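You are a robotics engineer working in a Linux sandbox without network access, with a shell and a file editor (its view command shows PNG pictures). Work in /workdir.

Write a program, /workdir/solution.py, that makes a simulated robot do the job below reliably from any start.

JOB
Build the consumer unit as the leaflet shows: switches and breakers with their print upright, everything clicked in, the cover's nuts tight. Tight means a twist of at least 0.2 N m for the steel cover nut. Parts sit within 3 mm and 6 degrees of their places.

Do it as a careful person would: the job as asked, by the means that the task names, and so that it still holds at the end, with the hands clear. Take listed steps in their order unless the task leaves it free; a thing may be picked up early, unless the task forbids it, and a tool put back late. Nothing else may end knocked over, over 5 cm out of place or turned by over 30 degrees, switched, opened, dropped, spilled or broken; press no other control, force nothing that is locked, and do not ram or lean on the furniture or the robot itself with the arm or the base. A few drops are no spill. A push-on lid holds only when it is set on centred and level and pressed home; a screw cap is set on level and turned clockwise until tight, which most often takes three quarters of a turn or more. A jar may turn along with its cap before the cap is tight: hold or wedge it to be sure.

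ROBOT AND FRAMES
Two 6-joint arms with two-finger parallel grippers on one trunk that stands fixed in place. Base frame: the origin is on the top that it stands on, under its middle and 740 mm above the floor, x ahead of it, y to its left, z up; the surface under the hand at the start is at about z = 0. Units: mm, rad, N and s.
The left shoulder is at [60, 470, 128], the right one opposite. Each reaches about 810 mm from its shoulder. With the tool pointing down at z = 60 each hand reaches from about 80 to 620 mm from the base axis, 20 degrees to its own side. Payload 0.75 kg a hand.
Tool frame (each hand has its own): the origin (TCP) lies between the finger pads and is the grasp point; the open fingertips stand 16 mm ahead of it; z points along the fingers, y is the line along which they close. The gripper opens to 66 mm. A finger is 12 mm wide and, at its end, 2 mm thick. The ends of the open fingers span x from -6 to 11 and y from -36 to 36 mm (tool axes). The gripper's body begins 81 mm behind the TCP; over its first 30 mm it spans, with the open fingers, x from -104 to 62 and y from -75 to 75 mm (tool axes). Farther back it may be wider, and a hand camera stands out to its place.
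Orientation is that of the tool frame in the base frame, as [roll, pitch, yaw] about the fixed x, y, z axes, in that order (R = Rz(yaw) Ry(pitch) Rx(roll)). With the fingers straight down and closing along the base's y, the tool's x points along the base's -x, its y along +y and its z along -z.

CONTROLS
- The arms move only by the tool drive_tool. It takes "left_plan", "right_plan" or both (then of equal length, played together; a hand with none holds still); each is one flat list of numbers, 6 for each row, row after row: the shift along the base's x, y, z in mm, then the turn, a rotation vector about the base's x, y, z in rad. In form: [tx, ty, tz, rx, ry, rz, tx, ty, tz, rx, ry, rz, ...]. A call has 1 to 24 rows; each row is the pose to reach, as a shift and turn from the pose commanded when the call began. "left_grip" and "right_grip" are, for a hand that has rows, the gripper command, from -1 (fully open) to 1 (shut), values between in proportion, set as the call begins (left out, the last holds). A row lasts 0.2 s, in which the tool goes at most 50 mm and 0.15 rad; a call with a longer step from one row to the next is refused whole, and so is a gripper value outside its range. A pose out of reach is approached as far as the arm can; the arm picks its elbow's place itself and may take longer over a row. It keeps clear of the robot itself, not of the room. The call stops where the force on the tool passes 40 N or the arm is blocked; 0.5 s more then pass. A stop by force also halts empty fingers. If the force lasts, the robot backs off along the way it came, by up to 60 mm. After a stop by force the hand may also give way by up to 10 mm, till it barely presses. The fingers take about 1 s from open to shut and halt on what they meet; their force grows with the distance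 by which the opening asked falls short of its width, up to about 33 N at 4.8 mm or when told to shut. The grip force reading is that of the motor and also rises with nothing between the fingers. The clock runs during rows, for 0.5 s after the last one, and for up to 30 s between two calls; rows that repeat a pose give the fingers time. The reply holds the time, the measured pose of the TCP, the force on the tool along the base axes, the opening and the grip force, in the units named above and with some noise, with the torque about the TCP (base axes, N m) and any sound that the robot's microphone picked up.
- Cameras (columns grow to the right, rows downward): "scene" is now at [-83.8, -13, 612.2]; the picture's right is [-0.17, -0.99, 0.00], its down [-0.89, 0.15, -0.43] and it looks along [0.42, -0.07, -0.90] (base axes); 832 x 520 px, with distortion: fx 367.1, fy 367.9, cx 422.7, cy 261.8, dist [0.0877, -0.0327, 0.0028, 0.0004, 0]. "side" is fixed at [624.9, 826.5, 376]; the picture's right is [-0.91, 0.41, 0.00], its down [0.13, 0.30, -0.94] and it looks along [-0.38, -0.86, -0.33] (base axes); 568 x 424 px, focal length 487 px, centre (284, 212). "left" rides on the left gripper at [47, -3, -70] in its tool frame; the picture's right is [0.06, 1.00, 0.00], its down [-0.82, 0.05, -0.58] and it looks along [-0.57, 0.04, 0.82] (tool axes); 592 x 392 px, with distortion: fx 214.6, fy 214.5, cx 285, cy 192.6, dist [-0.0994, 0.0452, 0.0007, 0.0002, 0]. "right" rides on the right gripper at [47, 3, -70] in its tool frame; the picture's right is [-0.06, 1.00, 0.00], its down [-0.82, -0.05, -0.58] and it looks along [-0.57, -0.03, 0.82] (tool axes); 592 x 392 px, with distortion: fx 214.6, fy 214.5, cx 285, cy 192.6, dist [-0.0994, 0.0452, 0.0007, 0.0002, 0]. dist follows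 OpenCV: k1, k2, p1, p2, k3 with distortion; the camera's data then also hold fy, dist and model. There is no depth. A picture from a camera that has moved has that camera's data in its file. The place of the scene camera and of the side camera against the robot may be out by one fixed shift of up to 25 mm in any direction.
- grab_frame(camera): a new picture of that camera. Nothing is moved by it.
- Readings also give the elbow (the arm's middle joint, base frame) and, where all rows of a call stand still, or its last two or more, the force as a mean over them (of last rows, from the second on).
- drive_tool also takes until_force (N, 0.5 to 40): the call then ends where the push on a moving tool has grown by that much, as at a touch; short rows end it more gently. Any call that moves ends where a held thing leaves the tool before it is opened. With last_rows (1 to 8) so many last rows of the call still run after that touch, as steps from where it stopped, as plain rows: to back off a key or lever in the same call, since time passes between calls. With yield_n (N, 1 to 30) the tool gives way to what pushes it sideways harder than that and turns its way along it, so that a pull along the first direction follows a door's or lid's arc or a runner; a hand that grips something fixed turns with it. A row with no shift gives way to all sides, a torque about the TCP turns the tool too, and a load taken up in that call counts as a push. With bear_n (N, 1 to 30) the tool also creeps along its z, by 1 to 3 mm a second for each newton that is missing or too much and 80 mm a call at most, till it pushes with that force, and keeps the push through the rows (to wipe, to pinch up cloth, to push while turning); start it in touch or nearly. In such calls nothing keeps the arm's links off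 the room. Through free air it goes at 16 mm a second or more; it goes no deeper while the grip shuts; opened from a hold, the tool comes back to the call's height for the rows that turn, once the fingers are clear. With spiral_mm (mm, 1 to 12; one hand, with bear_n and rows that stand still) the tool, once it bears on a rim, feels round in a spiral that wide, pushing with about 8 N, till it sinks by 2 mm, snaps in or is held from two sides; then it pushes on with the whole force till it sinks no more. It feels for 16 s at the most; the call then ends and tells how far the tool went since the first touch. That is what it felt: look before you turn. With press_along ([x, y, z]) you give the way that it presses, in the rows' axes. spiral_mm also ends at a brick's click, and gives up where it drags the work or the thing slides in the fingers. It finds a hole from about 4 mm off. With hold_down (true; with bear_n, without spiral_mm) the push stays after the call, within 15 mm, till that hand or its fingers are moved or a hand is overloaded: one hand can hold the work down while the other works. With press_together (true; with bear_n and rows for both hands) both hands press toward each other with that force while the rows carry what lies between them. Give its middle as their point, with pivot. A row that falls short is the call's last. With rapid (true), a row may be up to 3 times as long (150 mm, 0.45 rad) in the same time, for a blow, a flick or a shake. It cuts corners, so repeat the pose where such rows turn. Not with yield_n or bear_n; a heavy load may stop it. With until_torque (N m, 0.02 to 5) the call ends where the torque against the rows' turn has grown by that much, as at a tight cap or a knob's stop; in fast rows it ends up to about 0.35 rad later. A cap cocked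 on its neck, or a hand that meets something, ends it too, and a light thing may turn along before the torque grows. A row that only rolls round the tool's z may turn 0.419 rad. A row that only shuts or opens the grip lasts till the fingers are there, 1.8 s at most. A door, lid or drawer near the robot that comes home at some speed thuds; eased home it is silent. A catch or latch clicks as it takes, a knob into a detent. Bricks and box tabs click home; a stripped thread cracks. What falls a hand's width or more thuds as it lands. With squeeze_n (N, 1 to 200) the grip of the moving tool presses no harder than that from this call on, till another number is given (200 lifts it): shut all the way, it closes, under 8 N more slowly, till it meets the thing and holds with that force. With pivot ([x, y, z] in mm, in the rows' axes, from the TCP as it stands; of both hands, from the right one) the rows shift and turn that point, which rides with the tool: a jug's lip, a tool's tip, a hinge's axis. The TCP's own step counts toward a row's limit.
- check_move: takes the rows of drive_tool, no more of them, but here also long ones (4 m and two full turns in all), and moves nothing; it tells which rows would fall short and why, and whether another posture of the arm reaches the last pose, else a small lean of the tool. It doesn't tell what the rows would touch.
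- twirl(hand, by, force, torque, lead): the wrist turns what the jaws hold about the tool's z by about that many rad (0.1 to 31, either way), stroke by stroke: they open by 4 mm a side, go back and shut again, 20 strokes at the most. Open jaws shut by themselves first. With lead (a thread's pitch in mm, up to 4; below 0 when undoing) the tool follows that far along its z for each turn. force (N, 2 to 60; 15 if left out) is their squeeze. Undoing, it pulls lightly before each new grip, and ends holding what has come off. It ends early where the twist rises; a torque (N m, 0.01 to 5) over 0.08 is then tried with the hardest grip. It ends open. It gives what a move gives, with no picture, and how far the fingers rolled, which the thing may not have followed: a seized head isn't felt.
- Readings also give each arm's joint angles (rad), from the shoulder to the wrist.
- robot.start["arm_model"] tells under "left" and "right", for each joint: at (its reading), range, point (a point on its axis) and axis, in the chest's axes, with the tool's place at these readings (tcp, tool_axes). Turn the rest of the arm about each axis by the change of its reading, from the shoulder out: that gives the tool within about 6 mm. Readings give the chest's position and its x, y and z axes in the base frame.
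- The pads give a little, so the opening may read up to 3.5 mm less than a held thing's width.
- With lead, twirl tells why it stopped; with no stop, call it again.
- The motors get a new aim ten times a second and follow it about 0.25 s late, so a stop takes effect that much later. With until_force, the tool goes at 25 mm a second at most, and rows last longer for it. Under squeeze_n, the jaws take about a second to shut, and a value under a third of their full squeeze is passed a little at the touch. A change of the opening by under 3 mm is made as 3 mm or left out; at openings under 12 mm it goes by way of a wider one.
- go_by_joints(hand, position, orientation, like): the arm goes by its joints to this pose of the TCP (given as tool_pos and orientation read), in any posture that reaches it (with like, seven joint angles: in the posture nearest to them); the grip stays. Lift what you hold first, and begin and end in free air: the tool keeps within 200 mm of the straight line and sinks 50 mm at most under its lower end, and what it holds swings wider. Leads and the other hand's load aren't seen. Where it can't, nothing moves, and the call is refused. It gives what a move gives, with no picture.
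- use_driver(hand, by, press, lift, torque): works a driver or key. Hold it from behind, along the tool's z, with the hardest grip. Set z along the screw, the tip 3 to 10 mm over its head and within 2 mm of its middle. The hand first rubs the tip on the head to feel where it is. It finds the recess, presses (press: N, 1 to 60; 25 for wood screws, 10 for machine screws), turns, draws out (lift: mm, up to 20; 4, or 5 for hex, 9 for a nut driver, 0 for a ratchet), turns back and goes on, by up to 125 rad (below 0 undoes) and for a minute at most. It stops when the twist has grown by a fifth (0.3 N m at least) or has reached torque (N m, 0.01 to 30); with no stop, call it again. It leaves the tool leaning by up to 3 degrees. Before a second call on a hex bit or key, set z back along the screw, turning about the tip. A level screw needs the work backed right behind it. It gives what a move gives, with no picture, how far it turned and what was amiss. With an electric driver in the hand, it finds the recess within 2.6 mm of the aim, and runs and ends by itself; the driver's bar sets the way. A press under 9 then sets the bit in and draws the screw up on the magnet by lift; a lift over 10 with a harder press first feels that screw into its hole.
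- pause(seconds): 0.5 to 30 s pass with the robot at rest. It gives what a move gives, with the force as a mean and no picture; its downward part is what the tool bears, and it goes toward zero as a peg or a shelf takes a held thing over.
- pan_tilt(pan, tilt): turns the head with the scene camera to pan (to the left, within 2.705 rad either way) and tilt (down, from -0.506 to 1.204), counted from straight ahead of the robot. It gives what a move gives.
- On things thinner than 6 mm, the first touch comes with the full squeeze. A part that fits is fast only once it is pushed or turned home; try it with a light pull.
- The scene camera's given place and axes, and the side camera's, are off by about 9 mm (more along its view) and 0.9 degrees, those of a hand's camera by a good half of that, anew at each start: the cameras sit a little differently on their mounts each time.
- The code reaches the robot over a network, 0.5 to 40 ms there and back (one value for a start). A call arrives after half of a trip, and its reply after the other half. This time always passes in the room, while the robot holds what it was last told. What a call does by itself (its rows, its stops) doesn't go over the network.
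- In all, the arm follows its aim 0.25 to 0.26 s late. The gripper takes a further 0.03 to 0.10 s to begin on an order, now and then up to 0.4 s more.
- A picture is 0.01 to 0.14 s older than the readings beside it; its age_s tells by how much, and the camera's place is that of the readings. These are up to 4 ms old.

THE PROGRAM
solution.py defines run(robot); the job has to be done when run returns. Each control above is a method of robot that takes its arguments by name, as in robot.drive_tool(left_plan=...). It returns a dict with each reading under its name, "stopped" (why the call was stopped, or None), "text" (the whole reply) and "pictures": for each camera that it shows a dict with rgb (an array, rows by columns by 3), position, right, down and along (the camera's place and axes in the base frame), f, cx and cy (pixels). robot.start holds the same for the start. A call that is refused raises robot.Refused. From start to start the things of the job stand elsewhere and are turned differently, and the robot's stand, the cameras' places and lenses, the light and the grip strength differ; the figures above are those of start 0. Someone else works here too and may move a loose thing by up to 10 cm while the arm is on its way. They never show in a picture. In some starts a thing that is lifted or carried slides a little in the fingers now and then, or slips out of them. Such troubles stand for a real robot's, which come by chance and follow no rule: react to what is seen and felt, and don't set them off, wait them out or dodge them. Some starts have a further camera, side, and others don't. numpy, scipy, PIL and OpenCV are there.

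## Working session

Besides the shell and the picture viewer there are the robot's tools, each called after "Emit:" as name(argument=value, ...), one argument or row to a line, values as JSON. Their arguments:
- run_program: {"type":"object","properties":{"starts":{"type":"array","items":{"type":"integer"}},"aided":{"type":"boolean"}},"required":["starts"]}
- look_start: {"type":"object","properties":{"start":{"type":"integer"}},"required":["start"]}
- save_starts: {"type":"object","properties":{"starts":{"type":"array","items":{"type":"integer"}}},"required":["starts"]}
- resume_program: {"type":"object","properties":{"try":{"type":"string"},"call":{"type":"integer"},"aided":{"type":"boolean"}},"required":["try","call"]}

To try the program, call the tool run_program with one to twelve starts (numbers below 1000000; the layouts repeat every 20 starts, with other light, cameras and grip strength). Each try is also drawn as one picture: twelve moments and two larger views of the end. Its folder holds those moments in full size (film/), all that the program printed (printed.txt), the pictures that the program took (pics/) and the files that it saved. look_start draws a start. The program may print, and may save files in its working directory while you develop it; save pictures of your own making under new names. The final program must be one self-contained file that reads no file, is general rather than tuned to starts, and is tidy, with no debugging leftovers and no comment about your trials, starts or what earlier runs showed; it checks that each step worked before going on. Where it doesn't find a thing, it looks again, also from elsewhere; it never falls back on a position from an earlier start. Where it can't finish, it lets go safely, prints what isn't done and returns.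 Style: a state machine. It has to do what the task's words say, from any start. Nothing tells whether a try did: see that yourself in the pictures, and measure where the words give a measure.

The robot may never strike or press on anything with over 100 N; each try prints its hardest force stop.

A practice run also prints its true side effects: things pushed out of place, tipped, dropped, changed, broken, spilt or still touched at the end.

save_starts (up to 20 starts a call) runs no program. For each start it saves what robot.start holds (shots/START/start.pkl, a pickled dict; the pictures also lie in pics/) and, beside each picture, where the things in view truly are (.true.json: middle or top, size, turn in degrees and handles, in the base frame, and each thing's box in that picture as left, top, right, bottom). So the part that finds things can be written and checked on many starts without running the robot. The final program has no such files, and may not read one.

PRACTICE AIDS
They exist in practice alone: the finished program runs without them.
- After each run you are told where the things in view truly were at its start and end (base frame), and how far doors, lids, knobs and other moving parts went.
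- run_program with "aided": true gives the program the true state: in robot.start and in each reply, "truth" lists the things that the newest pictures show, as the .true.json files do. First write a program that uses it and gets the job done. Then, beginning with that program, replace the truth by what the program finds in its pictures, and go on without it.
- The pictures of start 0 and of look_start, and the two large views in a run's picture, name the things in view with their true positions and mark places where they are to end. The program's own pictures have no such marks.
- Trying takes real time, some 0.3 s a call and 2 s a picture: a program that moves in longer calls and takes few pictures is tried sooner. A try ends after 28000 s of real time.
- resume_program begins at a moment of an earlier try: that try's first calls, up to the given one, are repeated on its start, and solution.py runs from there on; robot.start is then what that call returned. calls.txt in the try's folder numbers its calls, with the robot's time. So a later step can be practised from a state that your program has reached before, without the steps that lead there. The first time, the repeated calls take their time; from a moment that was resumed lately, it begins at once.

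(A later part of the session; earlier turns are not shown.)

```bash
cd /workdir; cat src/c2_parts.py src/c3_kinds.py
```

```text
# ---------------------------------------------------------------- the parts, z up from their undersides

MAT_TOP = 9.0
FLOOR = 4.3
BAR_SEATS = {'orange': (15.7, -41.9, 62), 'green': (54.9, 55.9, 40), 'blue': (-54.9, 55.9, 40)}
HOLES = ((-108, -52), (108, -52))
STUDS = ((-122, 0), (122, 0))


def bench_solids():
    """The mat with its label, and the leaflet that leans on its stand."""
    c, s = math.cos(radians(60)), math.sin(radians(60))
    sheet = [(122 + a * c + b * s, 3 + a * s - b * c) for a in (0, 300) for b in (0, 3)]
    return [box((-428, 428), (-204, 324), (-0.2, 0), 'mat'), box((-428, 428), (-204, 324), (-MAT_TOP, -0.2), 'wood'),
            box((255, 408), (271, 306), (0, 0.2), 'white'), slab((-210, 210), sheet, 'white')]


def base_solids():
    solids = [box((-140, 140), (-80, 80), (0, FLOOR), 'white'),
              box((-107.4, 107.4), (-16.75, 16.75), (FLOOR, 23.5), 'white'),
              box((-107.4, 107.4), (-16.75, 16.75), (23.5, 23.9), 'rail')]
    stop = ((99.6, 23.9), (107, 23.9), (107, 40), (102.6, 40), (99.6, 36.8))
    wall = ((0, FLOOR), (4, FLOOR), (4, 11.6), (1.8, 11.6), (0, 9.2))
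    for s, stud, hole in zip(SIDES, STUDS, HOLES):
        solids += [box((-140, 140), (s * 80, s * 76.8), (0, 15.3), 'white'),
                   box((s * 140, s * 136.8), (-80, 80), (0, 15.3), 'white'),
                   (np.array([(s * x, y, z) for x, z in stop for y in (-15, 15)]), 'grey'),
                   lathe(*stud, [(7.1, FLOOR), (7.1, 63.5)], 'white'),
                   lathe(*stud, [(2.95, 63.5), (2.95, 83.3), (1.8, 85)], 'steel', 12),
                   lathe(*hole, [(10.6, FLOOR), (10.6, FLOOR + 0.3)], 'black', 16),
                   *ring(*hole, [(10.4, FLOOR), (14.3, FLOOR), (14.3, 10.4), (10.4, 10.4)], 'white')]
    for colour, (x, y, half) in BAR_SEATS.items():
        solids.append(box((x - half, x + half), (y - 4.9, y + 4.9), (FLOOR, FLOOR + 0.3), colour))
        for s in SIDES:
            solids.append((np.array([(x + s * (half + 0.5 + a), y + b * 10.6, z) for a, z in wall for b in SIDES]), 'white'))
            solids += [slab((x + s * (half + 0.5), x + s * (half - 10.2)), [(y + b * (6.6 + a), z) for a, z in wall],
                            'white') for b in SIDES]
    return solids


def module_solids(colour, poles):
    """A breaker or switch with its print toward +y; with no colour, the blanking module."""
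    half, body = 9 * poles - 0.35, 'white' if colour else 'grey'
    foot = ((18, 5.7), (41, 5.7), (18, 2.3), (19.8, 0), (41, 0))
    solids = [box((-half, half), (-41, 41), (5.7, 44), body),
              box((0.4 - half, half - 0.4), (-22.4, 22.4), (44, 66.2), body),
              *(slab((-half, half), [(s * y, z) for y, z in foot], body) for s in SIDES)]
    if colour:
        solids += [box((0.5 - half, half - 0.5), (-20.8, 4.2), (66.2, 66.4), colour),
                   box((3.3 - half, half - 3.3), (-14.6, -7.1), (66.2, 74.1), colour)]
        for s, x in itertools.product(SIDES, 18 * np.arange(poles) - 9 * (poles - 1)):
            solids += [lathe(x, s * 32.1, [(4.1, 44), (4.1, 44.3)], 'steel', 10),
                       box((x - 3.7, x + 3.7), (s * 41, s * 41.2), (21.8, 30.7), 'black')]
    return solids


def bar_solids(colour):
    return [box((-40, 40), (-6, 6), (0, 15), colour), box((-36.3, 36.3), (-4.2, 4.2), (15, 24), 'brass'),
            *(lathe(9.2 * (i - 3.5), 0, [(2.5, 24), (2.5, 25.3)], 'steel', 8) for i in range(8))]


def busbar_solids():
    return [box((-62, 62), (-6, 6), (0, 13), 'orange'),
            *(box((x - 2.7, x + 2.7), (-3.6, 3.6), (13, 14), 'copper') for x in range(-54, 55, 18))]


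def grommet_solids():
    return [lathe(0, 0, [(9.1, 0), (10.1, 1), (10.1, 6)], 'black'), lathe(0, 0, [(14, 6), (14, 17)], 'black', 24),
            lathe(0, 0, [(10.3, 17), (10.3, 17.9), (7.1, 21)], 'black')]


def nut_solids():
    return [lathe(0, 0, [(7, 0), (7, 4)], 'mirror', 12), lathe(0, 0, [(12.4, 4), (13, 4.6)], 'steel', 24),
            lathe(0, 0, [(13, 4.6), (13, 14.4)], 'mirror', 24), lathe(0, 0, [(13, 14.4), (12.4, 15)], 'steel', 24),
            lathe(0, 0, [(3.1, -0.1), (3.1, 15.1)], 'black', 12)]


def cover_solids():
    handle = ((30, 3, 54), (27, 6, 54), (30, 3, 65), (27, 6, 65), (27, 3, 68), (27, 3, 51))
    solids = []
    for s, stud in zip(SIDES, STUDS):
        solids += [box((-140, 140), (s * 23.8, s * 80), (49, 51), 'white'),
                   box((s * 100.3, s * 140), (-23.8, 23.8), (49, 51), 'white'),
                   box((-140, 140), (s * 77, s * 80), (0, 49), 'white'),
                   box((s * 137, s * 140), (-77, 77), (0, 49), 'white'),
                   (np.array([(a * x, s * 52 + b * y, z) for a in SIDES for b in SIDES for x, y, z in handle]), 'grey'),
                   lathe(*stud, [(3.75, 51), (3.75, 51.1)], 'black', 12)]
    return solids


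X, Y, Z = np.eye(3)
Grip = collections.namedtuple('Grip', 'tool width seating')


def grips(point, closing, outward, leans, width, seats=False, rise=0, sink=0, tip=TIP):
    """Grips with the fingertips at a point, the hand leaning about the line that it closes along.

    A leaning hand holds the part farther out by up to rise, and reaches past the point by up to sink.
    """
    found = []
    for lean, flip in itertools.product(leans, SIDES):
        z, y = -rot(closing * radians(lean)) @ outward, flip * closing
        R = np.column_stack([np.cross(y, z), y, z])
        at = point + (outward * rise + z * sink) * abs(math.sin(radians(lean)))
        found.append(Grip(pose(R, at - R @ tip), width, (lean / 27) ** 2 if seats and abs(lean) <= 45 else np.inf))
    return found


def module_grips(poles):
    """Across the nose, which seats it; across its height and across its width, to move it."""
    found = grips((0, 0, 50.5), Y, Z, range(-90, 91, 15), 44.8, True, 7)
    for x, y in itertools.product(SIDES, SIDES):
        found += grips((0, 33 * y, 22), Z, x * X, (-30, 0, 30), 44)
    for lean in range(0, 360, 45):
        outward = rot_x(radians(lean)) @ Z
        found += grips(np.array([0, 0, 28]) + 11 * outward, X, outward, [0], 18 * poles - 0.7)
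    return found


def bar_grips(height, hold):
    """Across the middle, which seats it; across one end, to hand it over."""
    return grips((0, 0, hold), Y, Z, range(-45, 46, 15), 12, True, 1.5) \
        + grips((29, 0, 7), Y, Z, range(30, 181, 30), 12) + grips((-29, 0, 7), Y, Z, range(-180, -29, 30), 12) \
        + [grip for s in SIDES
           for grip in grips((28 * s, 0, height / 2), Z, X * s, (-90, -75, -60, -45, 45, 60, 75, 90), height)]


# How a part goes in: the heights over its seat at which it meets what guides it and at which it is surely
# inside that, how well it has to be lined up, how far along the rail it is aimed off, and whether it clicks.
Entry = collections.namedtuple('Entry', 'meets inside tolerance aside clicks', defaults=[0, True])


class Kind:
    """What the parts of one sort share: their shape, how they lie, and how they are held.

    ups and rare_ups are the directions that point up as they lie. Half turns about the axes in halves leave
    them the same, and about those in flips nearly so, which is best told by looking at their tops.
    """

    def __init__(self, name, shape, ups, rare_ups=(), halves=(), flips=(), round_=False, grips=(), entry=None):
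        self.name, self.shape, self.round, self.entry = name, shape, round_, entry
        self.grips = [grip for grip in grips if self.clears(grip)]
        self.halves = [np.eye(3)] + [rot(axis * pi) for axis in halves]
        self.same = np.array([self.turned(R) for half in self.halves
                              for R in turns(np.arange(24 if round_ else 1) * pi / 12, 2) @ half])
        self.flips = [self.turned(rot(axis * pi)) for axis in flips]
        self.blocks = blocks_of(shape.solids)
        self.beads = thinned(shape.edge[shape.sharp], 2 + shape.radius / 12)
        stances = []
        for i, up in enumerate([*ups, *rare_ups]):
            rest = rot_between(up, UP) if up[2] >= 0 else rot_x(pi)
            period = next(n for n in (1, 15, 30) if self.turn_between(rot_z(n * pi / 15) @ rest, rest) < 0.01)
            stances += [(rot_z(n * pi / 15) @ rest, i >= len(ups)) for n in range(period)]
        self.stances, self.rare = map(np.array, zip(*stances))
        self.stable = self.stances[~self.rare | (np.abs(self.stances[:, 2, 0]) > 0.9)]
        self.heights = self.stances[:, 2] @ shape.middle - (self.stances[:, 2] @ shape.hull.T).min(1)

    def clears(self, grip):
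        """Whether the fingers, a little open, are clear of the part."""
        beads = hand_beads(round(grip.width + 4))
        return (self.shape.distance(apply(grip.tool, beads[:, :3])) - beads[:, 3]).min() > 0

    def stance_of(self, T):
        """The number of a stance that has the same side up as a pose."""
        return (self.stances[:, 2] @ T[2, :3]).argmax()

    def turned(self, R):
        return pose(R, self.shape.middle - R @ self.shape.middle)

    def turn_between(self, A, B):
        """The least turn that makes two orientations look the same."""
        if self.round:
            return min(math.acos(np.clip(A[:, 2] @ B @ half[:, 2], -1, 1)) for half in self.halves)
        return min(math.acos(np.clip((np.sum(A * (B @ half)) - 1) / 2, -1, 1)) for half in self.halves)

    def resting(self, R, middle, ground):
        """The pose with this orientation that has its middle over a point and touches the ground."""
        return pose(R, (*(middle[:2] - (R @ self.shape.middle)[:2]), ground - (self.shape.hull @ R[2]).min()))


def unit_of(parts):
    """The base with the parts that have been built into it."""
    solids = base_solids() + [(apply(part.local, corners), paint) for part in parts for corners, paint in part.kind.shape.solids]
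    return Kind('base', Shape(solids, lines=[((x, -16, 23.9), (x, 16, 23.9)) for x in range(-81, 82, 18)]), [Z])


def module(name, colour, poles):
    lying = [X, -X]
    return Kind(name, Shape(module_solids(colour, poles), 1.0), [Z] + lying * (poles - 1), lying * (2 - poles) + [Y, -Y],
                flips=[Z], grips=module_grips(poles), entry=Entry(5, 4, sizes((1.2, 1.2, 2), 1.3), -0.5))


def terminal_bar(name, colour):
    return Kind(name, Shape(bar_solids(colour), 0.8), [Z, Y], [-Z], [Z], grips=bar_grips(25, 9),
                entry=Entry(7.3, 6, sizes((0.9, 0.9, 2), (2.5, 1.3, 1.1))))


BENCH, BASE = Kind('bench', Shape(bench_solids(), 3.0), [Z]), unit_of([])
COVER = Kind('cover', Shape(cover_solids(), 1.5), [Z], halves=[Z], grips=grips((0, -52, 56), Y, Z, range(-45, 46, 15), 12, True, 4),
             entry=Entry(23, 10, sizes((0.7, 0.7, 2), (1, 0.7, 0.35)), clicks=False))
GROMMET = Kind('grommet', Shape(grommet_solids(), 0.6), [Z, X], [-Z, unit(X + Z)], flips=[X], round_=True,
               grips=grips((0, 0, 11), Y, Z, range(0, 181, 10), 28, True, 1.5, 2.5),
               entry=Entry(6, 4.5, sizes((0.8, 0.8, 2), (2, 2, 180))))
NUT = Kind('nut', Shape(nut_solids(), 0.6), [Z], [X, -Z], flips=[X], round_=True,
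           grips=grips((0, 0, 9.5), Y, Z, [0], 26, True, tip=TIP * Z)
           + grips((0, 0, 9), Y, Z, (20, 40, 50, 70, 90, 110, 130, 140, 160, 180), 26, False, 1, 2),
           entry=Entry(18.5, 13, sizes((0.7, 0.7, 2), (1.5, 1.5, 180)), clicks=False))
BUSBAR = Kind('busbar', Shape(busbar_solids(), 0.8), [Z], [Y, -Z], [Z], [X], grips=bar_grips(14, 6),
              entry=Entry(7.3, 6, sizes((0.8, 0.8, 2), (2.5, 1, 0.7)), clicks=False))
EARTH_BAR, NEUTRAL_BAR = terminal_bar('earth bar', 'green'), terminal_bar('neutral bar', 'blue')
MAIN_SWITCH, TRIP_SWITCH = module('main switch', 'red', 2), module('trip switch', 'black', 2)
YELLOW, BLUE, GREEN = (module(f'{colour} breaker', colour, 1) for colour in ('yellow', 'blue', 'green'))
BLANK = Kind('blanking module', Shape(module_solids(None, 1), 1.0), [Z, X], [Y, -Z], [Z], grips=module_grips(1),
             entry=Entry(21, 4, sizes((0.9, 1.2, 2), 1.1), 1.0))
BARS = (BUSBAR, EARTH_BAR, NEUTRAL_BAR)
MODULES = (MAIN_SWITCH, TRIP_SWITCH, YELLOW, BLUE, GREEN, BLANK)
# Kinds that are searched for together, and those that differ by the colour of their levers alone.
FAMILIES = ((COVER,), MODULES, (BUSBAR,), (EARTH_BAR,), (NEUTRAL_BAR,), (GROMMET, NUT))
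FAMILY = {kind: family for family in FAMILIES for kind in family}
TWINS = {kind: twins for twins in (MODULES[:2], MODULES[2:5]) for kind in twins}

# The leaflet's steps: a kind of part, and its seat in the base.
STEPS = [(kind, pose(None, seat)) for kind, seat in (
    *((GROMMET, (*hole, FLOOR + 0.1)) for hole in HOLES),
    *((kind, (*seat[:2], FLOOR)) for kind, seat in zip(BARS, BAR_SEATS.values())),
    *((kind, (x, 0, 19)) for kind, x in ((MAIN_SWITCH, -81), (TRIP_SWITCH, -45), (YELLOW, -18), (YELLOW, 0), (BLUE, 18),
                                         (BLUE, 36), (GREEN, 54), (GREEN, 72), (BLANK, 90))),
    (COVER, (0, 0, 15.3)),
    *((NUT, (*stud, 66.3)) for stud in STUDS))]
```

```bash
cd /workdir; for d in runs/026_*; do echo "== $d $(wc -l < $d/calls.txt) calls; $(tail -1 $d/calls.txt | cut -c1-60)"; cut -c1-150 $d/printed.txt; done; cat dev/tp.py dev/tq.py
```

```text
== runs/026_start200 1112 calls; 1112 1636.6 s drive_tool
Setback at 534 s: the left arm stopped: stopped in row 6 (left hand): the held thing left the tool; the commanded pose is now the measured one
Setback at 849 s: the green breaker is not home
Setback at 1112 s: the base is not where it was
Setback at 1122 s: the base is not where it was
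Setback at 1440 s: the nut is not made out in the fingers
Setback at 1604 s: the fingers have slipped off the nut
== runs/026_start201 1046 calls; 1046 1574.7 s drive_tool
Setback at 818 s: the right arm stopped: stopped in row 6 (right hand): the held thing left the tool; the commanded pose is now the measured one
== runs/026_start202 1181 calls; 1181 1776.0 s drive_tool
Setback at 626 s: the right arm stopped: stopped in row 6 (right hand): the held thing left the tool; the commanded pose is now the measured one
Setback at 659 s: the left arm stopped: stopped in row 15 (left hand): the force on the tool passed its limit at 40 N (the readings are from after the
Setback at 1019 s: the left arm stopped: stopped in row 6 (left hand): the held thing left the tool; the commanded pose is now the measured one
Setback at 1540 s: the right arm stopped: stopped in row 13 (right hand): the held thing left the tool; the commanded pose is now the measured one
Setback at 1702 s: the nut is not on its stud
== runs/026_start203 1076 calls; 1076 1617.9 s drive_tool
Setback at 119 s: the grommet is not where it was
Setback at 1152 s: the base is not where it was
Setback at 1162 s: the base is not where it was
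== runs/026_start204 382 calls; 382 682.8 s drive_tool
Setback at 37 s: the grommet is not where it was
Setback at 161 s: the grommet is not home
Setback at 221 s: the grommet is not home
Setback at 410 s: the busbar is not home
Not done: busbar, earth bar, neutral bar, main switch, trip switch, yellow breaker, yellow breaker, blue breaker, blue breaker, green breaker, green b
== runs/026_start205 1062 calls; 1062 1591.5 s drive_tool
== runs/026_start206 1182 calls; 1182 1797.9 s drive_tool
Setback at 986 s: the green breaker is not home
Setback at 1086 s: the blanking module does not come down
Setback at 1242 s: the nut is not where it was
Setback at 1331 s: the nut does not go into its seat
== runs/026_start207 1017 calls; 1017 1487.1 s drive_tool
Setback at 1455 s: the fingers have slipped off the nut
== runs/026_start208 1377 calls; 1377 2068.0 s drive_tool
Setback at 125 s: the grommet is not where it was
Setback at 151 s: the grommet is not where it was
Setback at 266 s: the grommet is not home
Setback at 314 s: the grommet is not home
Setback at 344 s: the grommet does not go into its seat
Setback at 406 s: the grommet is not home
Setback at 455 s: the grommet is not home
Setback at 1209 s: the right arm stopped: stopped in row 6 (right hand): the held thing left the tool; the commanded pose is now the measured one
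== runs/026_start209 1077 calls; 1077 1600.5 s drive_tool
Setback at 983 s: the left arm stopped: stopped in row 6 (left hand): the held thing left the tool; the commanded pose is now the measured one
== runs/026_start210 1028 calls; 1028 1506.9 s drive_tool
Setback at 282 s: the fingers shut to 16.0 mm on the neutral bar
Setback at 541 s: the trip switch does not come down
Setback at 1324 s: the nut is not made out in the fingers
== runs/026_start211 1178 calls; 1178 1774.8 s drive_tool
Setback at 72 s: the grommet is not where it was
Setback at 330 s: no way was found to move the neutral bar
Setback at 336 s: no way was found to move the neutral bar
Setback at 350 s: no way was found to move the neutral bar
Setback at 1433 s: the fingers have slipped off the nut
Setback at 1738 s: the fingers have slipped off the nut
"""tp.py RUN t0 t1 [cols] [scale] [max]: montage of the pictures a run took between two times -> tmp/v.png"""
import sys,glob,os,cv2,numpy as np
def timed(run):
    d=f'/workdir/runs/{run}'; calls=[l.split() for l in open(d+'/calls.txt')]
    grabs=[(int(c[0]),float(c[1])) for c in calls if len(c)>3 and c[3]=='grab_frame']
    pics=[p for p in sorted(glob.glob(d+'/pics/*.png'),key=lambda p:int(os.path.basename(p).split('_')[0])) if not os.path.basename(p).startswith('000_')]
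    return grabs,pics
def montage(items,cols,sc,out='/workdir/tmp/v.png'):
    tiles=[]
    for label,im in items:
        im=cv2.resize(im,(int(592*sc),int(392*sc)),interpolation=cv2.INTER_AREA if sc<1 else cv2.INTER_CUBIC)
        cv2.putText(im,label,(4,16),0,.5,(0,0,0),3); cv2.putText(im,label,(4,16),0,.5,(0,255,255),1); tiles.append(im)
    tiles+=[np.zeros_like(tiles[0])]*(-len(tiles)%cols)
    cv2.imwrite(out,np.vstack([np.hstack(tiles[i:i+cols]) for i in range(0,len(tiles),cols)]))
if __name__=='__main__':
    a=sys.argv; grabs,pics=timed(a[1]); cols=int(a[4]) if len(a)>4 else 3; sc=float(a[5]) if len(a)>5 else .85; mx=int(a[6]) if len(a)>6 else 12
    print(len(grabs),len(pics))
    sel=[(f'#{n} {t:.0f}s {os.path.basename(p)[:-4]}',p) for (n,t),p in zip(grabs,pics) if float(a[2])<=t<=float(a[3])]
    if len(sel)>mx: sel=[sel[int(i)] for i in np.linspace(0,len(sel)-1,mx)]
    print([s[0] for s in sel]); montage([(l,cv2.imread(p)) for l,p in sel],cols,sc)
"""tq.py cols scale RUN:t:n ...: the last n pictures up to time t of each -> tmp/v.png"""
import sys,os,cv2; sys.path.insert(0,'/workdir/dev'); import tp
items=[]
for a in sys.argv[3:]:
    run,t,n=a.split(':'); g,p=tp.timed(run if '_' in run else os.environ.get('RUN','026')+'_start'+run)
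    items+=[(f'{run[-3:]} {tt:.0f}s {os.path.basename(q)[:-4]}',cv2.imread(q)) for (k,tt),q in zip(g,p) if tt<=float(t)+.7][-int(n):]
tp.montage(items,int(sys.argv[1]),float(sys.argv[2]))
```

```bash
cd /workdir; cat src/h_plan.py; cat tmp/g4.py
```

```text
# ---------------------------------------------------------------- planning the grips

# Corners of the hand that come nearest to the ground, and where the hands meet to pass a part over.
HAND_CORNERS = np.vstack([corners for corners, _ in HAND_BODY])
MEETING_POINTS = np.array([(290, 0, 170), (230, 0, 200), (330, 0, 230)])
Move = collections.namedtuple('Move', 'action arm grip station taker', defaults=[None])


def strain(side, tools, floor):
    """What poses of the tool cost the arm, with no regard to things in the way; infinite if it can't take them."""
    cost = np.full(tools.shape[:-2], np.inf)
    lowest = (tools[..., 2, :3] @ HAND_CORNERS.T).min(-1) + tools[..., 2, 3]
    likely = (tools[..., 2, 2] < 0.1) & (lowest > floor)
    q = joints_for(side, tools[likely])
    tilt, room = np.arccos(np.clip(-tools[likely][:, 2, 2], -1, 1)), leeway(q)
    cost[likely] = np.where(room > 0, 1 + 0.5 * tilt ** 2 + 5 * np.maximum(0, 1.1 - q[:, 2]) ** 2
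                            + 8 * np.maximum(0, 0.25 - room) ** 2 + 2 * (tilt > 1.1) * (lowest[likely] < 70), np.inf)
    return cost


def reach_in(kind, tool):
    """How far the fingertips of a grip reach past the part's nearest edge between them."""
    points = apply(inverse(tool), kind.beads)
    return TIP[2] - points[np.abs(points[:, 0] - TIP[0]) < 16, 2].min()


def free_spots(scene, room, kind):
    """Flat and roomy spots, to the left, in the middle and to the right, where a part can be set down."""
    spots = np.mgrid[130:420:15, -360:361:15].reshape(2, -1).T
    around = turns(np.arange(12) * pi / 6, 2)[:, :2, 0] * (0.85 * kind.shape.radius + 6)
    spots = spots[np.ptp(scene.ground(spots[:, None] + around), axis=1) == 0]
    beads = np.pad(spots, ((0, 0), (0, 1)), constant_values=20)[:, None] + 0.0
    gaps = Room(lambda points: -np.inf, room.obstacles).clearance(beads, np.array([kind.shape.radius + 25]))
    spots, gaps = spots[gaps > -15], gaps[gaps > -15]
    return [spots[(norm(spots - aim, axis=1) - 2.5 * gaps).argmin()]
            for aim in ((210, 0), (250, 190), (250, -190)) if len(spots)]


class Planner:
    """Finds the cheapest chain of picks, set-downs and hand-overs that brings a part to a seat, or to any free spot.

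    Its graph joins holds (an arm with a grip) to the poses at which they can take or leave the part,
    and these to places, which gather the poses that look the same: the goal, where the part is now, and
    others. Edges are checked for collisions only once they lie on the cheapest path; least is the gap
    that they must leave. After setbacks, chance has a say in the costs, so that other ways are tried.
    A part that stays is only gripped where it is, and not lifted.
    """

    def __init__(self, scene, arms, thing, seat, least, setbacks, stays):
        self.arms, self.kind, self.room, self.stays = arms, thing.kind, Room.of(scene, thing), stays
        self.seats, self.least, self.checked = seat is not None, least, {}
        kind, holder = thing.kind, next((arm for arm in arms if arm.held is thing), None)
        self.grips = list(kind.grips) + ([holder.actual_grip()] if holder else [])
        self.spare = np.array([9] * len(kind.grips) + [3] * bool(holder))
        self.holds = list(itertools.product(arms, self.grips))
        usable = np.array([not holder or grip is not self.grips[-1] or arm is holder for arm, grip in self.holds])
        places = [(0, scene.base.pose @ seat)] if self.seats else []
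        places += [] if holder else [(1, self.levelled(thing))]
        stances = itertools.product([] if stays else free_spots(scene, self.room, kind), kind.stable)
        places += [((i + 2) * self.seats, kind.resting(R, spot, scene.ground(spot))) for i, (spot, R) in enumerate(stances)]
        self.place = np.repeat([number for number, _ in places], len(kind.same))
        self.poses = np.array([T @ same for _, T in places for same in kind.same]).reshape(-1, 4, 4)
        self.goal = len(self.holds) + len(self.poses)
        self.start = (arms.index(holder) + 1) * len(self.grips) - 1 if holder else self.goal + 1

        cost = self.strains(self.poses, scene.ground(self.poses[:, :3, 3]))
        cost[~usable] = np.inf
        if self.seats:
            cost[:, self.place == 0] += [[self.seating(grip, same) for same in kind.same] for _, grip in self.holds]
        hold, at = np.nonzero(np.isfinite(cost))
        weight = cost[hold, at]
        for i in np.flatnonzero((self.place[at] == 1) | (hold == self.start)):
            arm, grip = self.holds[hold[i]]
            weight[i] += 0.1 * norm(joints_for(arm.side, self.poses[at[i]] @ grip.tool) - arm.q)
        edges = [(hold, len(self.holds) + at, weight)] + ([self.hand_overs(usable)] if kind in BARS else [])
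        rows, columns, weights = map(np.concatenate, zip(*edges))
        weights += np.random.default_rng(setbacks).random(len(weights)) * min(setbacks, 3) * 0.6
        self.graph = csr_matrix((np.append(weights, np.full(len(self.poses), 0.01)), (
            np.append(rows, np.arange(len(self.holds), self.goal)), np.append(columns, self.goal + self.place))),
            shape=(self.goal + len(places) + 2,) * 2)

    def seating(self, grip, same):
        """What a grip costs at the seat; for a module more if it leans over the others or hides its side from the camera."""
        if self.kind not in MODULES:
            return grip.seating
        tool = same @ grip.tool
        aside = abs((tool @ self.arms[0].camera.local)[0, 3]) - self.kind.shape.high[0]
        return grip.seating * (4 if tool[0, 2] > 0 else 1) + 2 * max(0.0, 1 - aside / 27)

    @staticmethod
    def levelled(thing):
        """A thing's pose; a round one is turned about its axis till its y is level."""
        T = thing.pose
        return T @ pose(rot_z(math.atan2(T[2, 1], T[2, 0]))) if thing.kind.round else T

    def strains(self, poses, ground):
        tools = poses @ np.array([grip.tool for grip in self.grips])[:, None]
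        return np.vstack([strain(arm.side, tools, ground + self.spare[:, None]) for arm in self.arms])

    def hand_overs(self, usable):
        """The edges between holds of the two arms that can meet in the air, each at an own part of the bar."""
        self.meetings = np.array([pose(R, MEETING_POINTS[i % 3]) for i, R in enumerate(
            Rotation.random(450, np.random.default_rng(3)).as_matrix())])
        self.meeting_cost = self.strains(self.meetings, 70)
        self.meeting_cost[~usable] = np.inf
        left, right = np.split(self.meeting_cost, 2)
        along = np.array([apply(grip.tool, TIP)[0] for grip in self.grips])
        cost = np.where(np.abs(along[:, None] - along) > 20, (left[:, None] + right).min(2), np.inf)
        a, b = np.nonzero(np.isfinite(cost))
        return a, b + len(self.grips), cost[a, b] + 0.5

    def check(self, a, b):
        """The stations that an edge stands for, and what they add to its cost."""
        arm, grip = self.holds[a]
        if b >= len(self.holds):
            at = b - len(self.holds)
            least = self.least - 2 * (self.stays or self.seats and self.place[at] == 0)
            station = Station(self.room, arm.side, self.kind, self.poses[at], grip, least, not self.stays)
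            return {a: station}, station.cost
        for i in np.argsort(self.meeting_cost[a] + self.meeting_cost[b])[:3]:
            stations = {}
            for own, other in ((a, b), (b, a)):
                (arm, grip), (partner, its_grip) = self.holds[own], self.holds[other]
                posture = Posture(partner.side, joints_for(partner.side, self.meetings[i] @ its_grip.tool))
                stations[own] = Station(self.room.with_arm(posture, its_grip.width), arm.side, self.kind,
                                        self.meetings[i], grip, 4.0, lifts=False)
            if np.isfinite(cost := stations[a].cost + stations[b].cost):
                return stations, cost
        return None, np.inf

    def chain(self):
        """The nodes of the cheapest path that is free of collisions, or None."""
        for _ in range(400):
            cost, before = dijkstra(self.graph, directed=False, indices=self.goal, return_predecessors=True)
            if cost[self.start] > 100:
                return None
            nodes = [self.start]
            while nodes[-1] != self.goal:
                nodes.append(before[nodes[-1]])
            fresh = [edge for edge in map(tuple, map(sorted, itertools.pairwise(nodes)))
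                     if edge[0] < len(self.holds) and edge not in self.checked]
            if not fresh:
                return nodes
            for edge in fresh:
                self.checked[edge], extra = self.check(*edge)
                self.graph[edge] += min(extra, 1000)
                if np.isinf(extra):
                    break
            else:
                if len(self.checked) > 40:
                    return nodes
        return None

    def next_move(self):
        nodes = self.chain()
        if nodes is None:
            return None
        if self.start >= len(self.holds):
            hold, action = nodes[2], 'pick'
            return Move(action, *self.holds[hold], self.checked[hold, nodes[1]][hold])
        stations = self.checked[tuple(sorted(nodes[:2]))]
        if nodes[1] < len(self.holds):
            return Move('hand_over', *self.holds[self.start], stations[self.start],
                        Move('pick', *self.holds[nodes[1]], stations[nodes[1]]))
        action = 'seat' if self.seats and self.place[nodes[1] - len(self.holds)] == 0 else 'set_down'
        return Move(action, *self.holds[self.start], stations[self.start])
import sys,os,pickle; sys.path.insert(0,'/workdir/dev')
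import mk,numpy as np,time
ns={}; mk.load_src(ns); globals().update(ns)
start=pickle.load(open('/workdir/shots/19/start.pkl','rb')); look=pickle.load(open('/workdir/runs/025_start119/look.pkl','rb'))
rep=mk.replies('024_start119'); print(len(rep), type(rep[0]))
last=[r for r in rep[:862] if 'left_tool_pos' in (r[-1] if isinstance(r,tuple) else r)][-1]; last=last[-1] if isinstance(last,tuple) else last
class R:
    class Refused(Exception): pass
    def grab_frame(s,camera): return {'text':'','pictures':{camera:look[camera]}}
    def pan_tilt(s,**k): return dict(last,text='')
R=R(); R.start=start
job=Job(R); sc=job.scene
view=job.rig.overview((0,1))
D=dict(pickle.load(open('/workdir/tmp/scene19.pkl','rb')))
sc.bench=Thing(sc.belief,BENCH,D['bench'],spread(3,1)); sc.base=Thing(sc.belief,BASE,D['base'],spread(3,1))
for k,s in STEPS[:-2]:
    p=Thing(sc.belief,k,np.eye(4),spread(1,1)); sc.parts.append(p); sc.build_in(p)
sb=Sighting(view,BENCH,D['bench'],spread((15, 15, 1), (0.1, 0.1, 2))+view.doubt(None,D['bench'][:3,3]),view.robot); print('bench',sb.fit.match); view.take(sc.bench,sb.fit); print(view.track(sc.base,NUDGE))
t=time.process_time()
for s in view.find((GROMMET,NUT),TABLE.mean(0),620,rare=True):
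    print(s.kind.name,s.pose[:3,3].round(),round(s.fit.match,2),round(s.surface.match,2),s.pose[2,2].round(1)); sc.parts.append(view.adopt(s))
print(time.process_time()-t)
```

```bash
cd /workdir; python3 dev/tp.py 026_start204 380 440 3 0.88 12; awk '$2>385 && $2<425' runs/026_start204/calls.txt | cut -c1-170 | head -60
```

```text
133 133
['#224 382s 257_left', '#226 384s 260_left', '#230 389s 264_left', '#232 392s 266_left', '#234 394s 268_left', '#239 398s 273_left', '#243 404s 277_left', '#248 410s 283_left', '#249 411s 284_scene', '#252 417s 287_left', '#255 427s 290_right', '#258 437s 294_left']
228 386.1 s drive_tool
229 389.2 s drive_tool
230 389.3 s grab_frame
231 391.4 s drive_tool
232 391.5 s grab_frame
233 394.3 s drive_tool
234 394.4 s grab_frame
235 395.5 s drive_tool
236 396.4 s drive_tool
237 397.4 s drive_tool
238 398.3 s drive_tool
239 398.4 s grab_frame
240 401.0 s drive_tool
241 402.5 s drive_tool
242 404.1 s drive_tool
243 404.1 s grab_frame
244 405.4 s drive_tool
245 406.5 s drive_tool
246 407.9 s drive_tool
247 410.5 s drive_tool
248 410.5 s grab_frame
249 410.9 s grab_frame
250 415.1 s drive_tool
251 417.2 s drive_tool
252 417.3 s grab_frame
253 421.6 s drive_tool
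```

View /workdir/tmp/v.png

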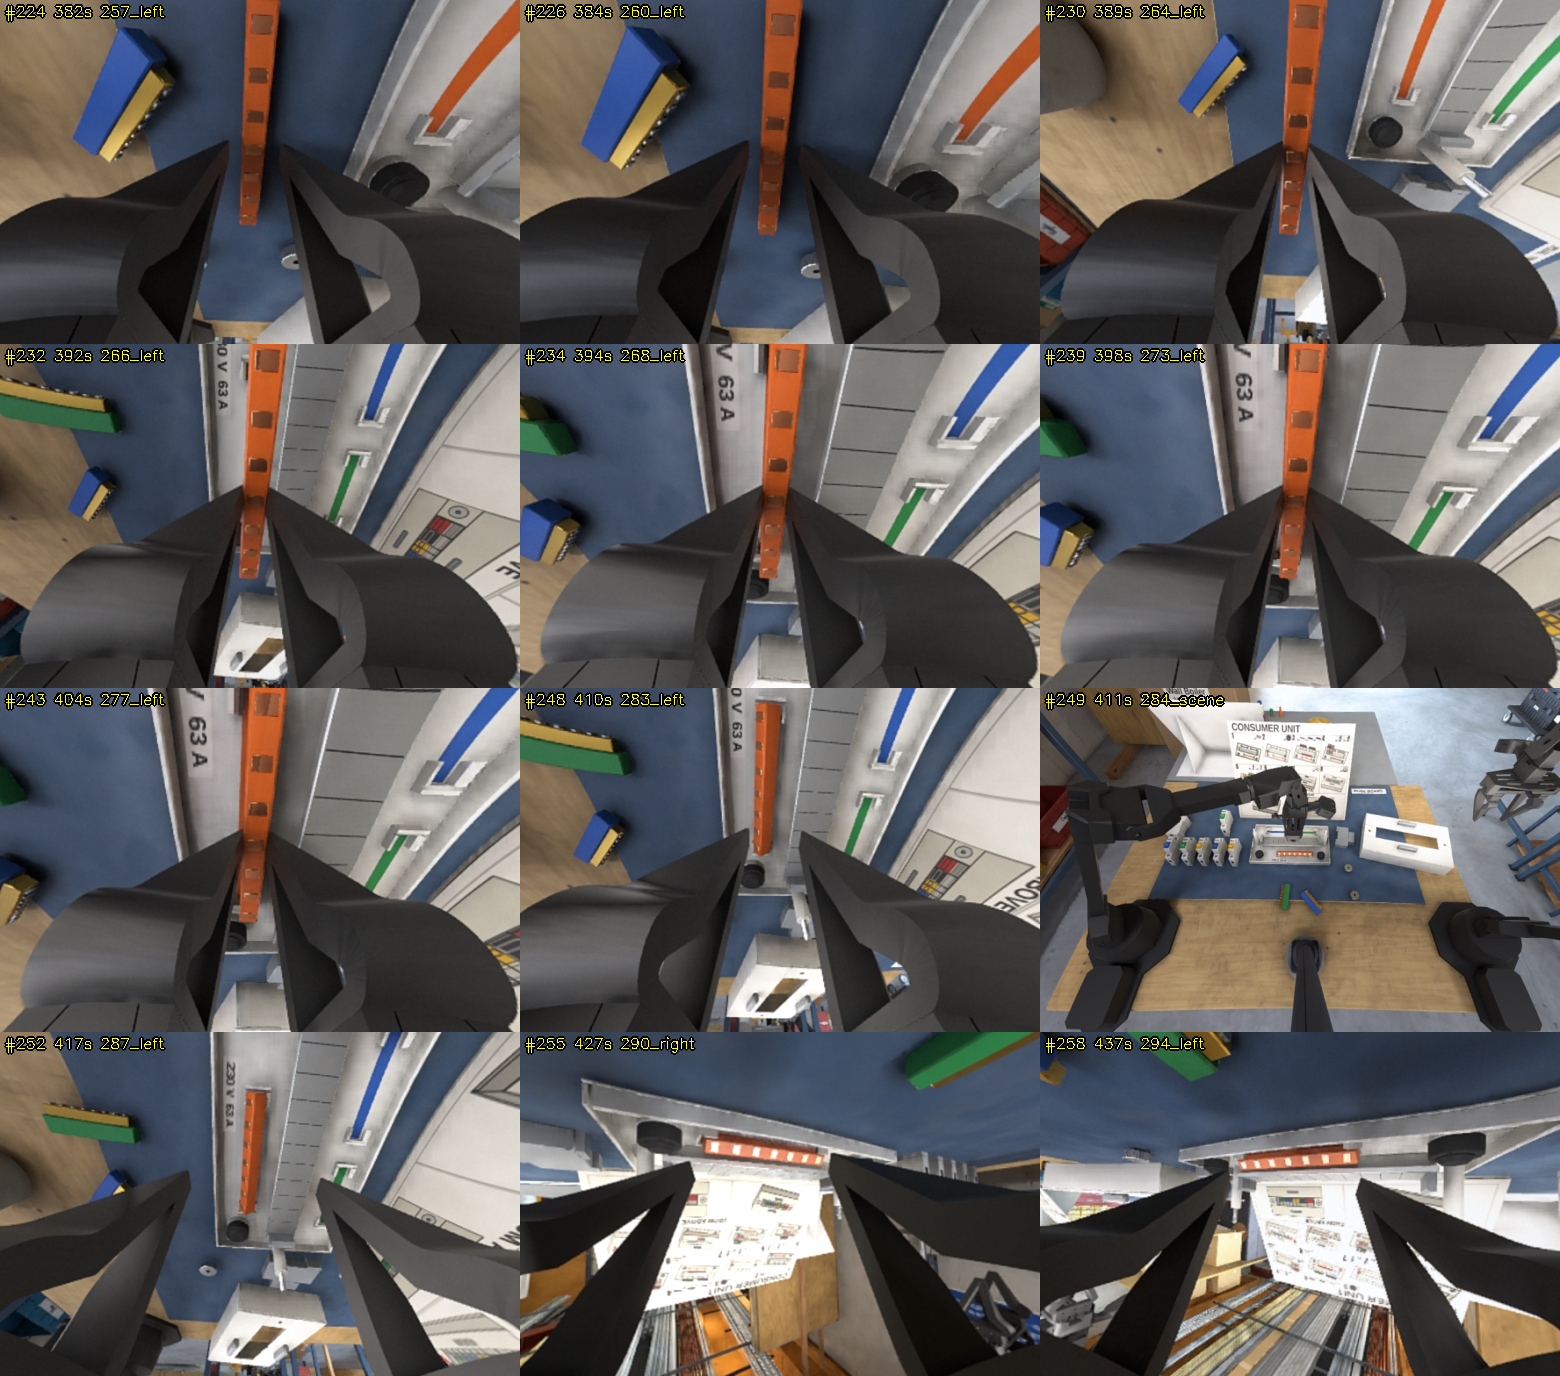

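```bash
cd /workdir; ls runs/026_start204 runs/026_start204/film | head -40; ls runs/026_start204/pics | sed -n '1,12p'; cat runs/026_start204/pics/277_left.json; cat dev/mk.py; ls dev tmp/*.pkl
```

```text
runs/026_start204:
calls.txt
film
film.png
pics
printed.txt
solution.py

runs/026_start204/film:
00_0s.png
01_37s.png
02_59s.png
03_98s.png
04_143s.png
05_194s.png
06_244s.png
07_349s.png
08_443s.png
09_552s.png
10_601s.png
11_683s.png
000_left.json
000_left.png
000_right.json
000_right.png
000_scene.json
000_scene.png
000_side.json
000_side.png
005_scene.json
005_scene.png
008_left.json
008_left.png
{"position": [323.6, 88.3, 112.9], "right": [0.9986, 0.0524, 0.0147], "down": [0.0346, -0.8207, 0.5702], "along": [0.0418, -0.5689, -0.8214], "f": 214.6, "cx": 285.0, "cy": 192.6, "fy": 214.5, "dist": [-0.0994, 0.0452, 0.0007, 0.0002, 0], "model": "radial", "age_s": 0.04}"""loads the src parts as one namespace"""
import glob,sys,pickle,os,re
sys.path.insert(0,'/workdir/dev')
def source(upto='z'):
    return ''.join(open(f).read() for f in sorted(glob.glob('/workdir/src/*.py')) if os.path.basename(f)[0]<=upto)
def load_src(ns,upto='z'):
    for f in sorted(glob.glob('/workdir/src/*.py')):
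        if os.path.basename(f)[0]<=upto: exec(compile(open(f).read(),f,'exec'),ns)
def load(run):
    import cv2,numpy as np
    L=pickle.load(open(f'/workdir/runs/{run}/log.pkl','rb'))
    for e in L: e['pic']['rgb']=cv2.imdecode(np.frombuffer(e['pic']['rgb'],np.uint8),1)[...,::-1].copy()
    return L
def overlay(pic,fits,sc=2,crop=None,pad=25):
    import cv2,numpy as np
    im=cv2.resize(np.clip(pic.rgb,0,255).astype(np.uint8),None,fx=sc,fy=sc,interpolation=cv2.INTER_CUBIC); allp=[]
    for f in fits:
        o=f.outline
        if not len(o): continue
        px=pic.project(o.points@f.pose[:3,:3].T+f.pose[:3,3]); allp.append(px)
        hits=getattr(f,'hits',np.zeros(len(px)))
        if len(hits)!=len(px): hits=np.zeros(len(px))
        for p,hh,w in zip(px,hits,o.weight):
            c=((0,255,0) if w>.5 else (0,220,255)) if hh>.5 else (255,0,255)
            cv2.circle(im,tuple(np.round(((p+.5)*sc-.5)*8).astype(int)),7,c,-1,cv2.LINE_AA,3)
    if crop=='auto' and allp:
        a=np.vstack(allp); lo=np.maximum(a.min(0)-pad,0); hi=a.max(0)+pad; crop=(*lo,*hi)
    if crop is not None and crop!='auto': im=im[int(crop[1]*sc):int(crop[3]*sc),int(crop[0]*sc):int(crop[2]*sc)]
    return im
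def replies(run):
    out=[]; f=open(f'/workdir/runs/{run}/replies.pkl','rb')
    while True:
        try: out.append(pickle.load(f))
        except Exception: return out
tmp/bars.pkl
tmp/cal.pkl
tmp/cases_013_start0.pkl
tmp/cases_013_start1.pkl
tmp/cases_013_start12.pkl
tmp/cases_013_start17.pkl
tmp/cases_013_start19.pkl
tmp/cases_013_start3.pkl
tmp/cases_013_start6.pkl
tmp/cases_013_start8.pkl
tmp/ckpt_1.pkl
tmp/ckpt_3.pkl
tmp/ckpt_8.pkl
tmp/col.pkl
tmp/fb.pkl
tmp/fmod.pkl
tmp/gromA.pkl
tmp/gromB.pkl
tmp/gromC.pkl
tmp/gromD.pkl
tmp/scene.pkl
tmp/scene0.pkl
tmp/scene1.pkl
tmp/scene10.pkl
tmp/scene11.pkl
tmp/scene12.pkl
tmp/scene13.pkl
tmp/scene14.pkl
tmp/scene15.pkl
tmp/scene16.pkl
tmp/scene17.pkl
tmp/scene18.pkl
tmp/scene19.pkl
tmp/scene2.pkl
tmp/scene3.pkl
tmp/scene4.pkl
tmp/scene5.pkl
tmp/scene6.pkl
tmp/scene7.pkl
tmp/scene8.pkl
tmp/scene9.pkl
tmp/truth.pkl

dev:
__pycache__
bench.py
brief.py
calls.py
cases.py
ckpt.py
crop.py
ctx.py
devrun.py
ed.py
harvest.py
hooks.py
hv.py
k0.py
k1.py
mk.py
mock.py
mont.py
pf.py
plan.json
pm.py
presses.py
replay.py
seats.py
seg.sh
stock.py
tp.py
tq.py
watch.py
x_nut.py
x_part.py
x_probe.py
x_stage.py
x_stock.py
x_survey.py
x_survey_replay.py
```

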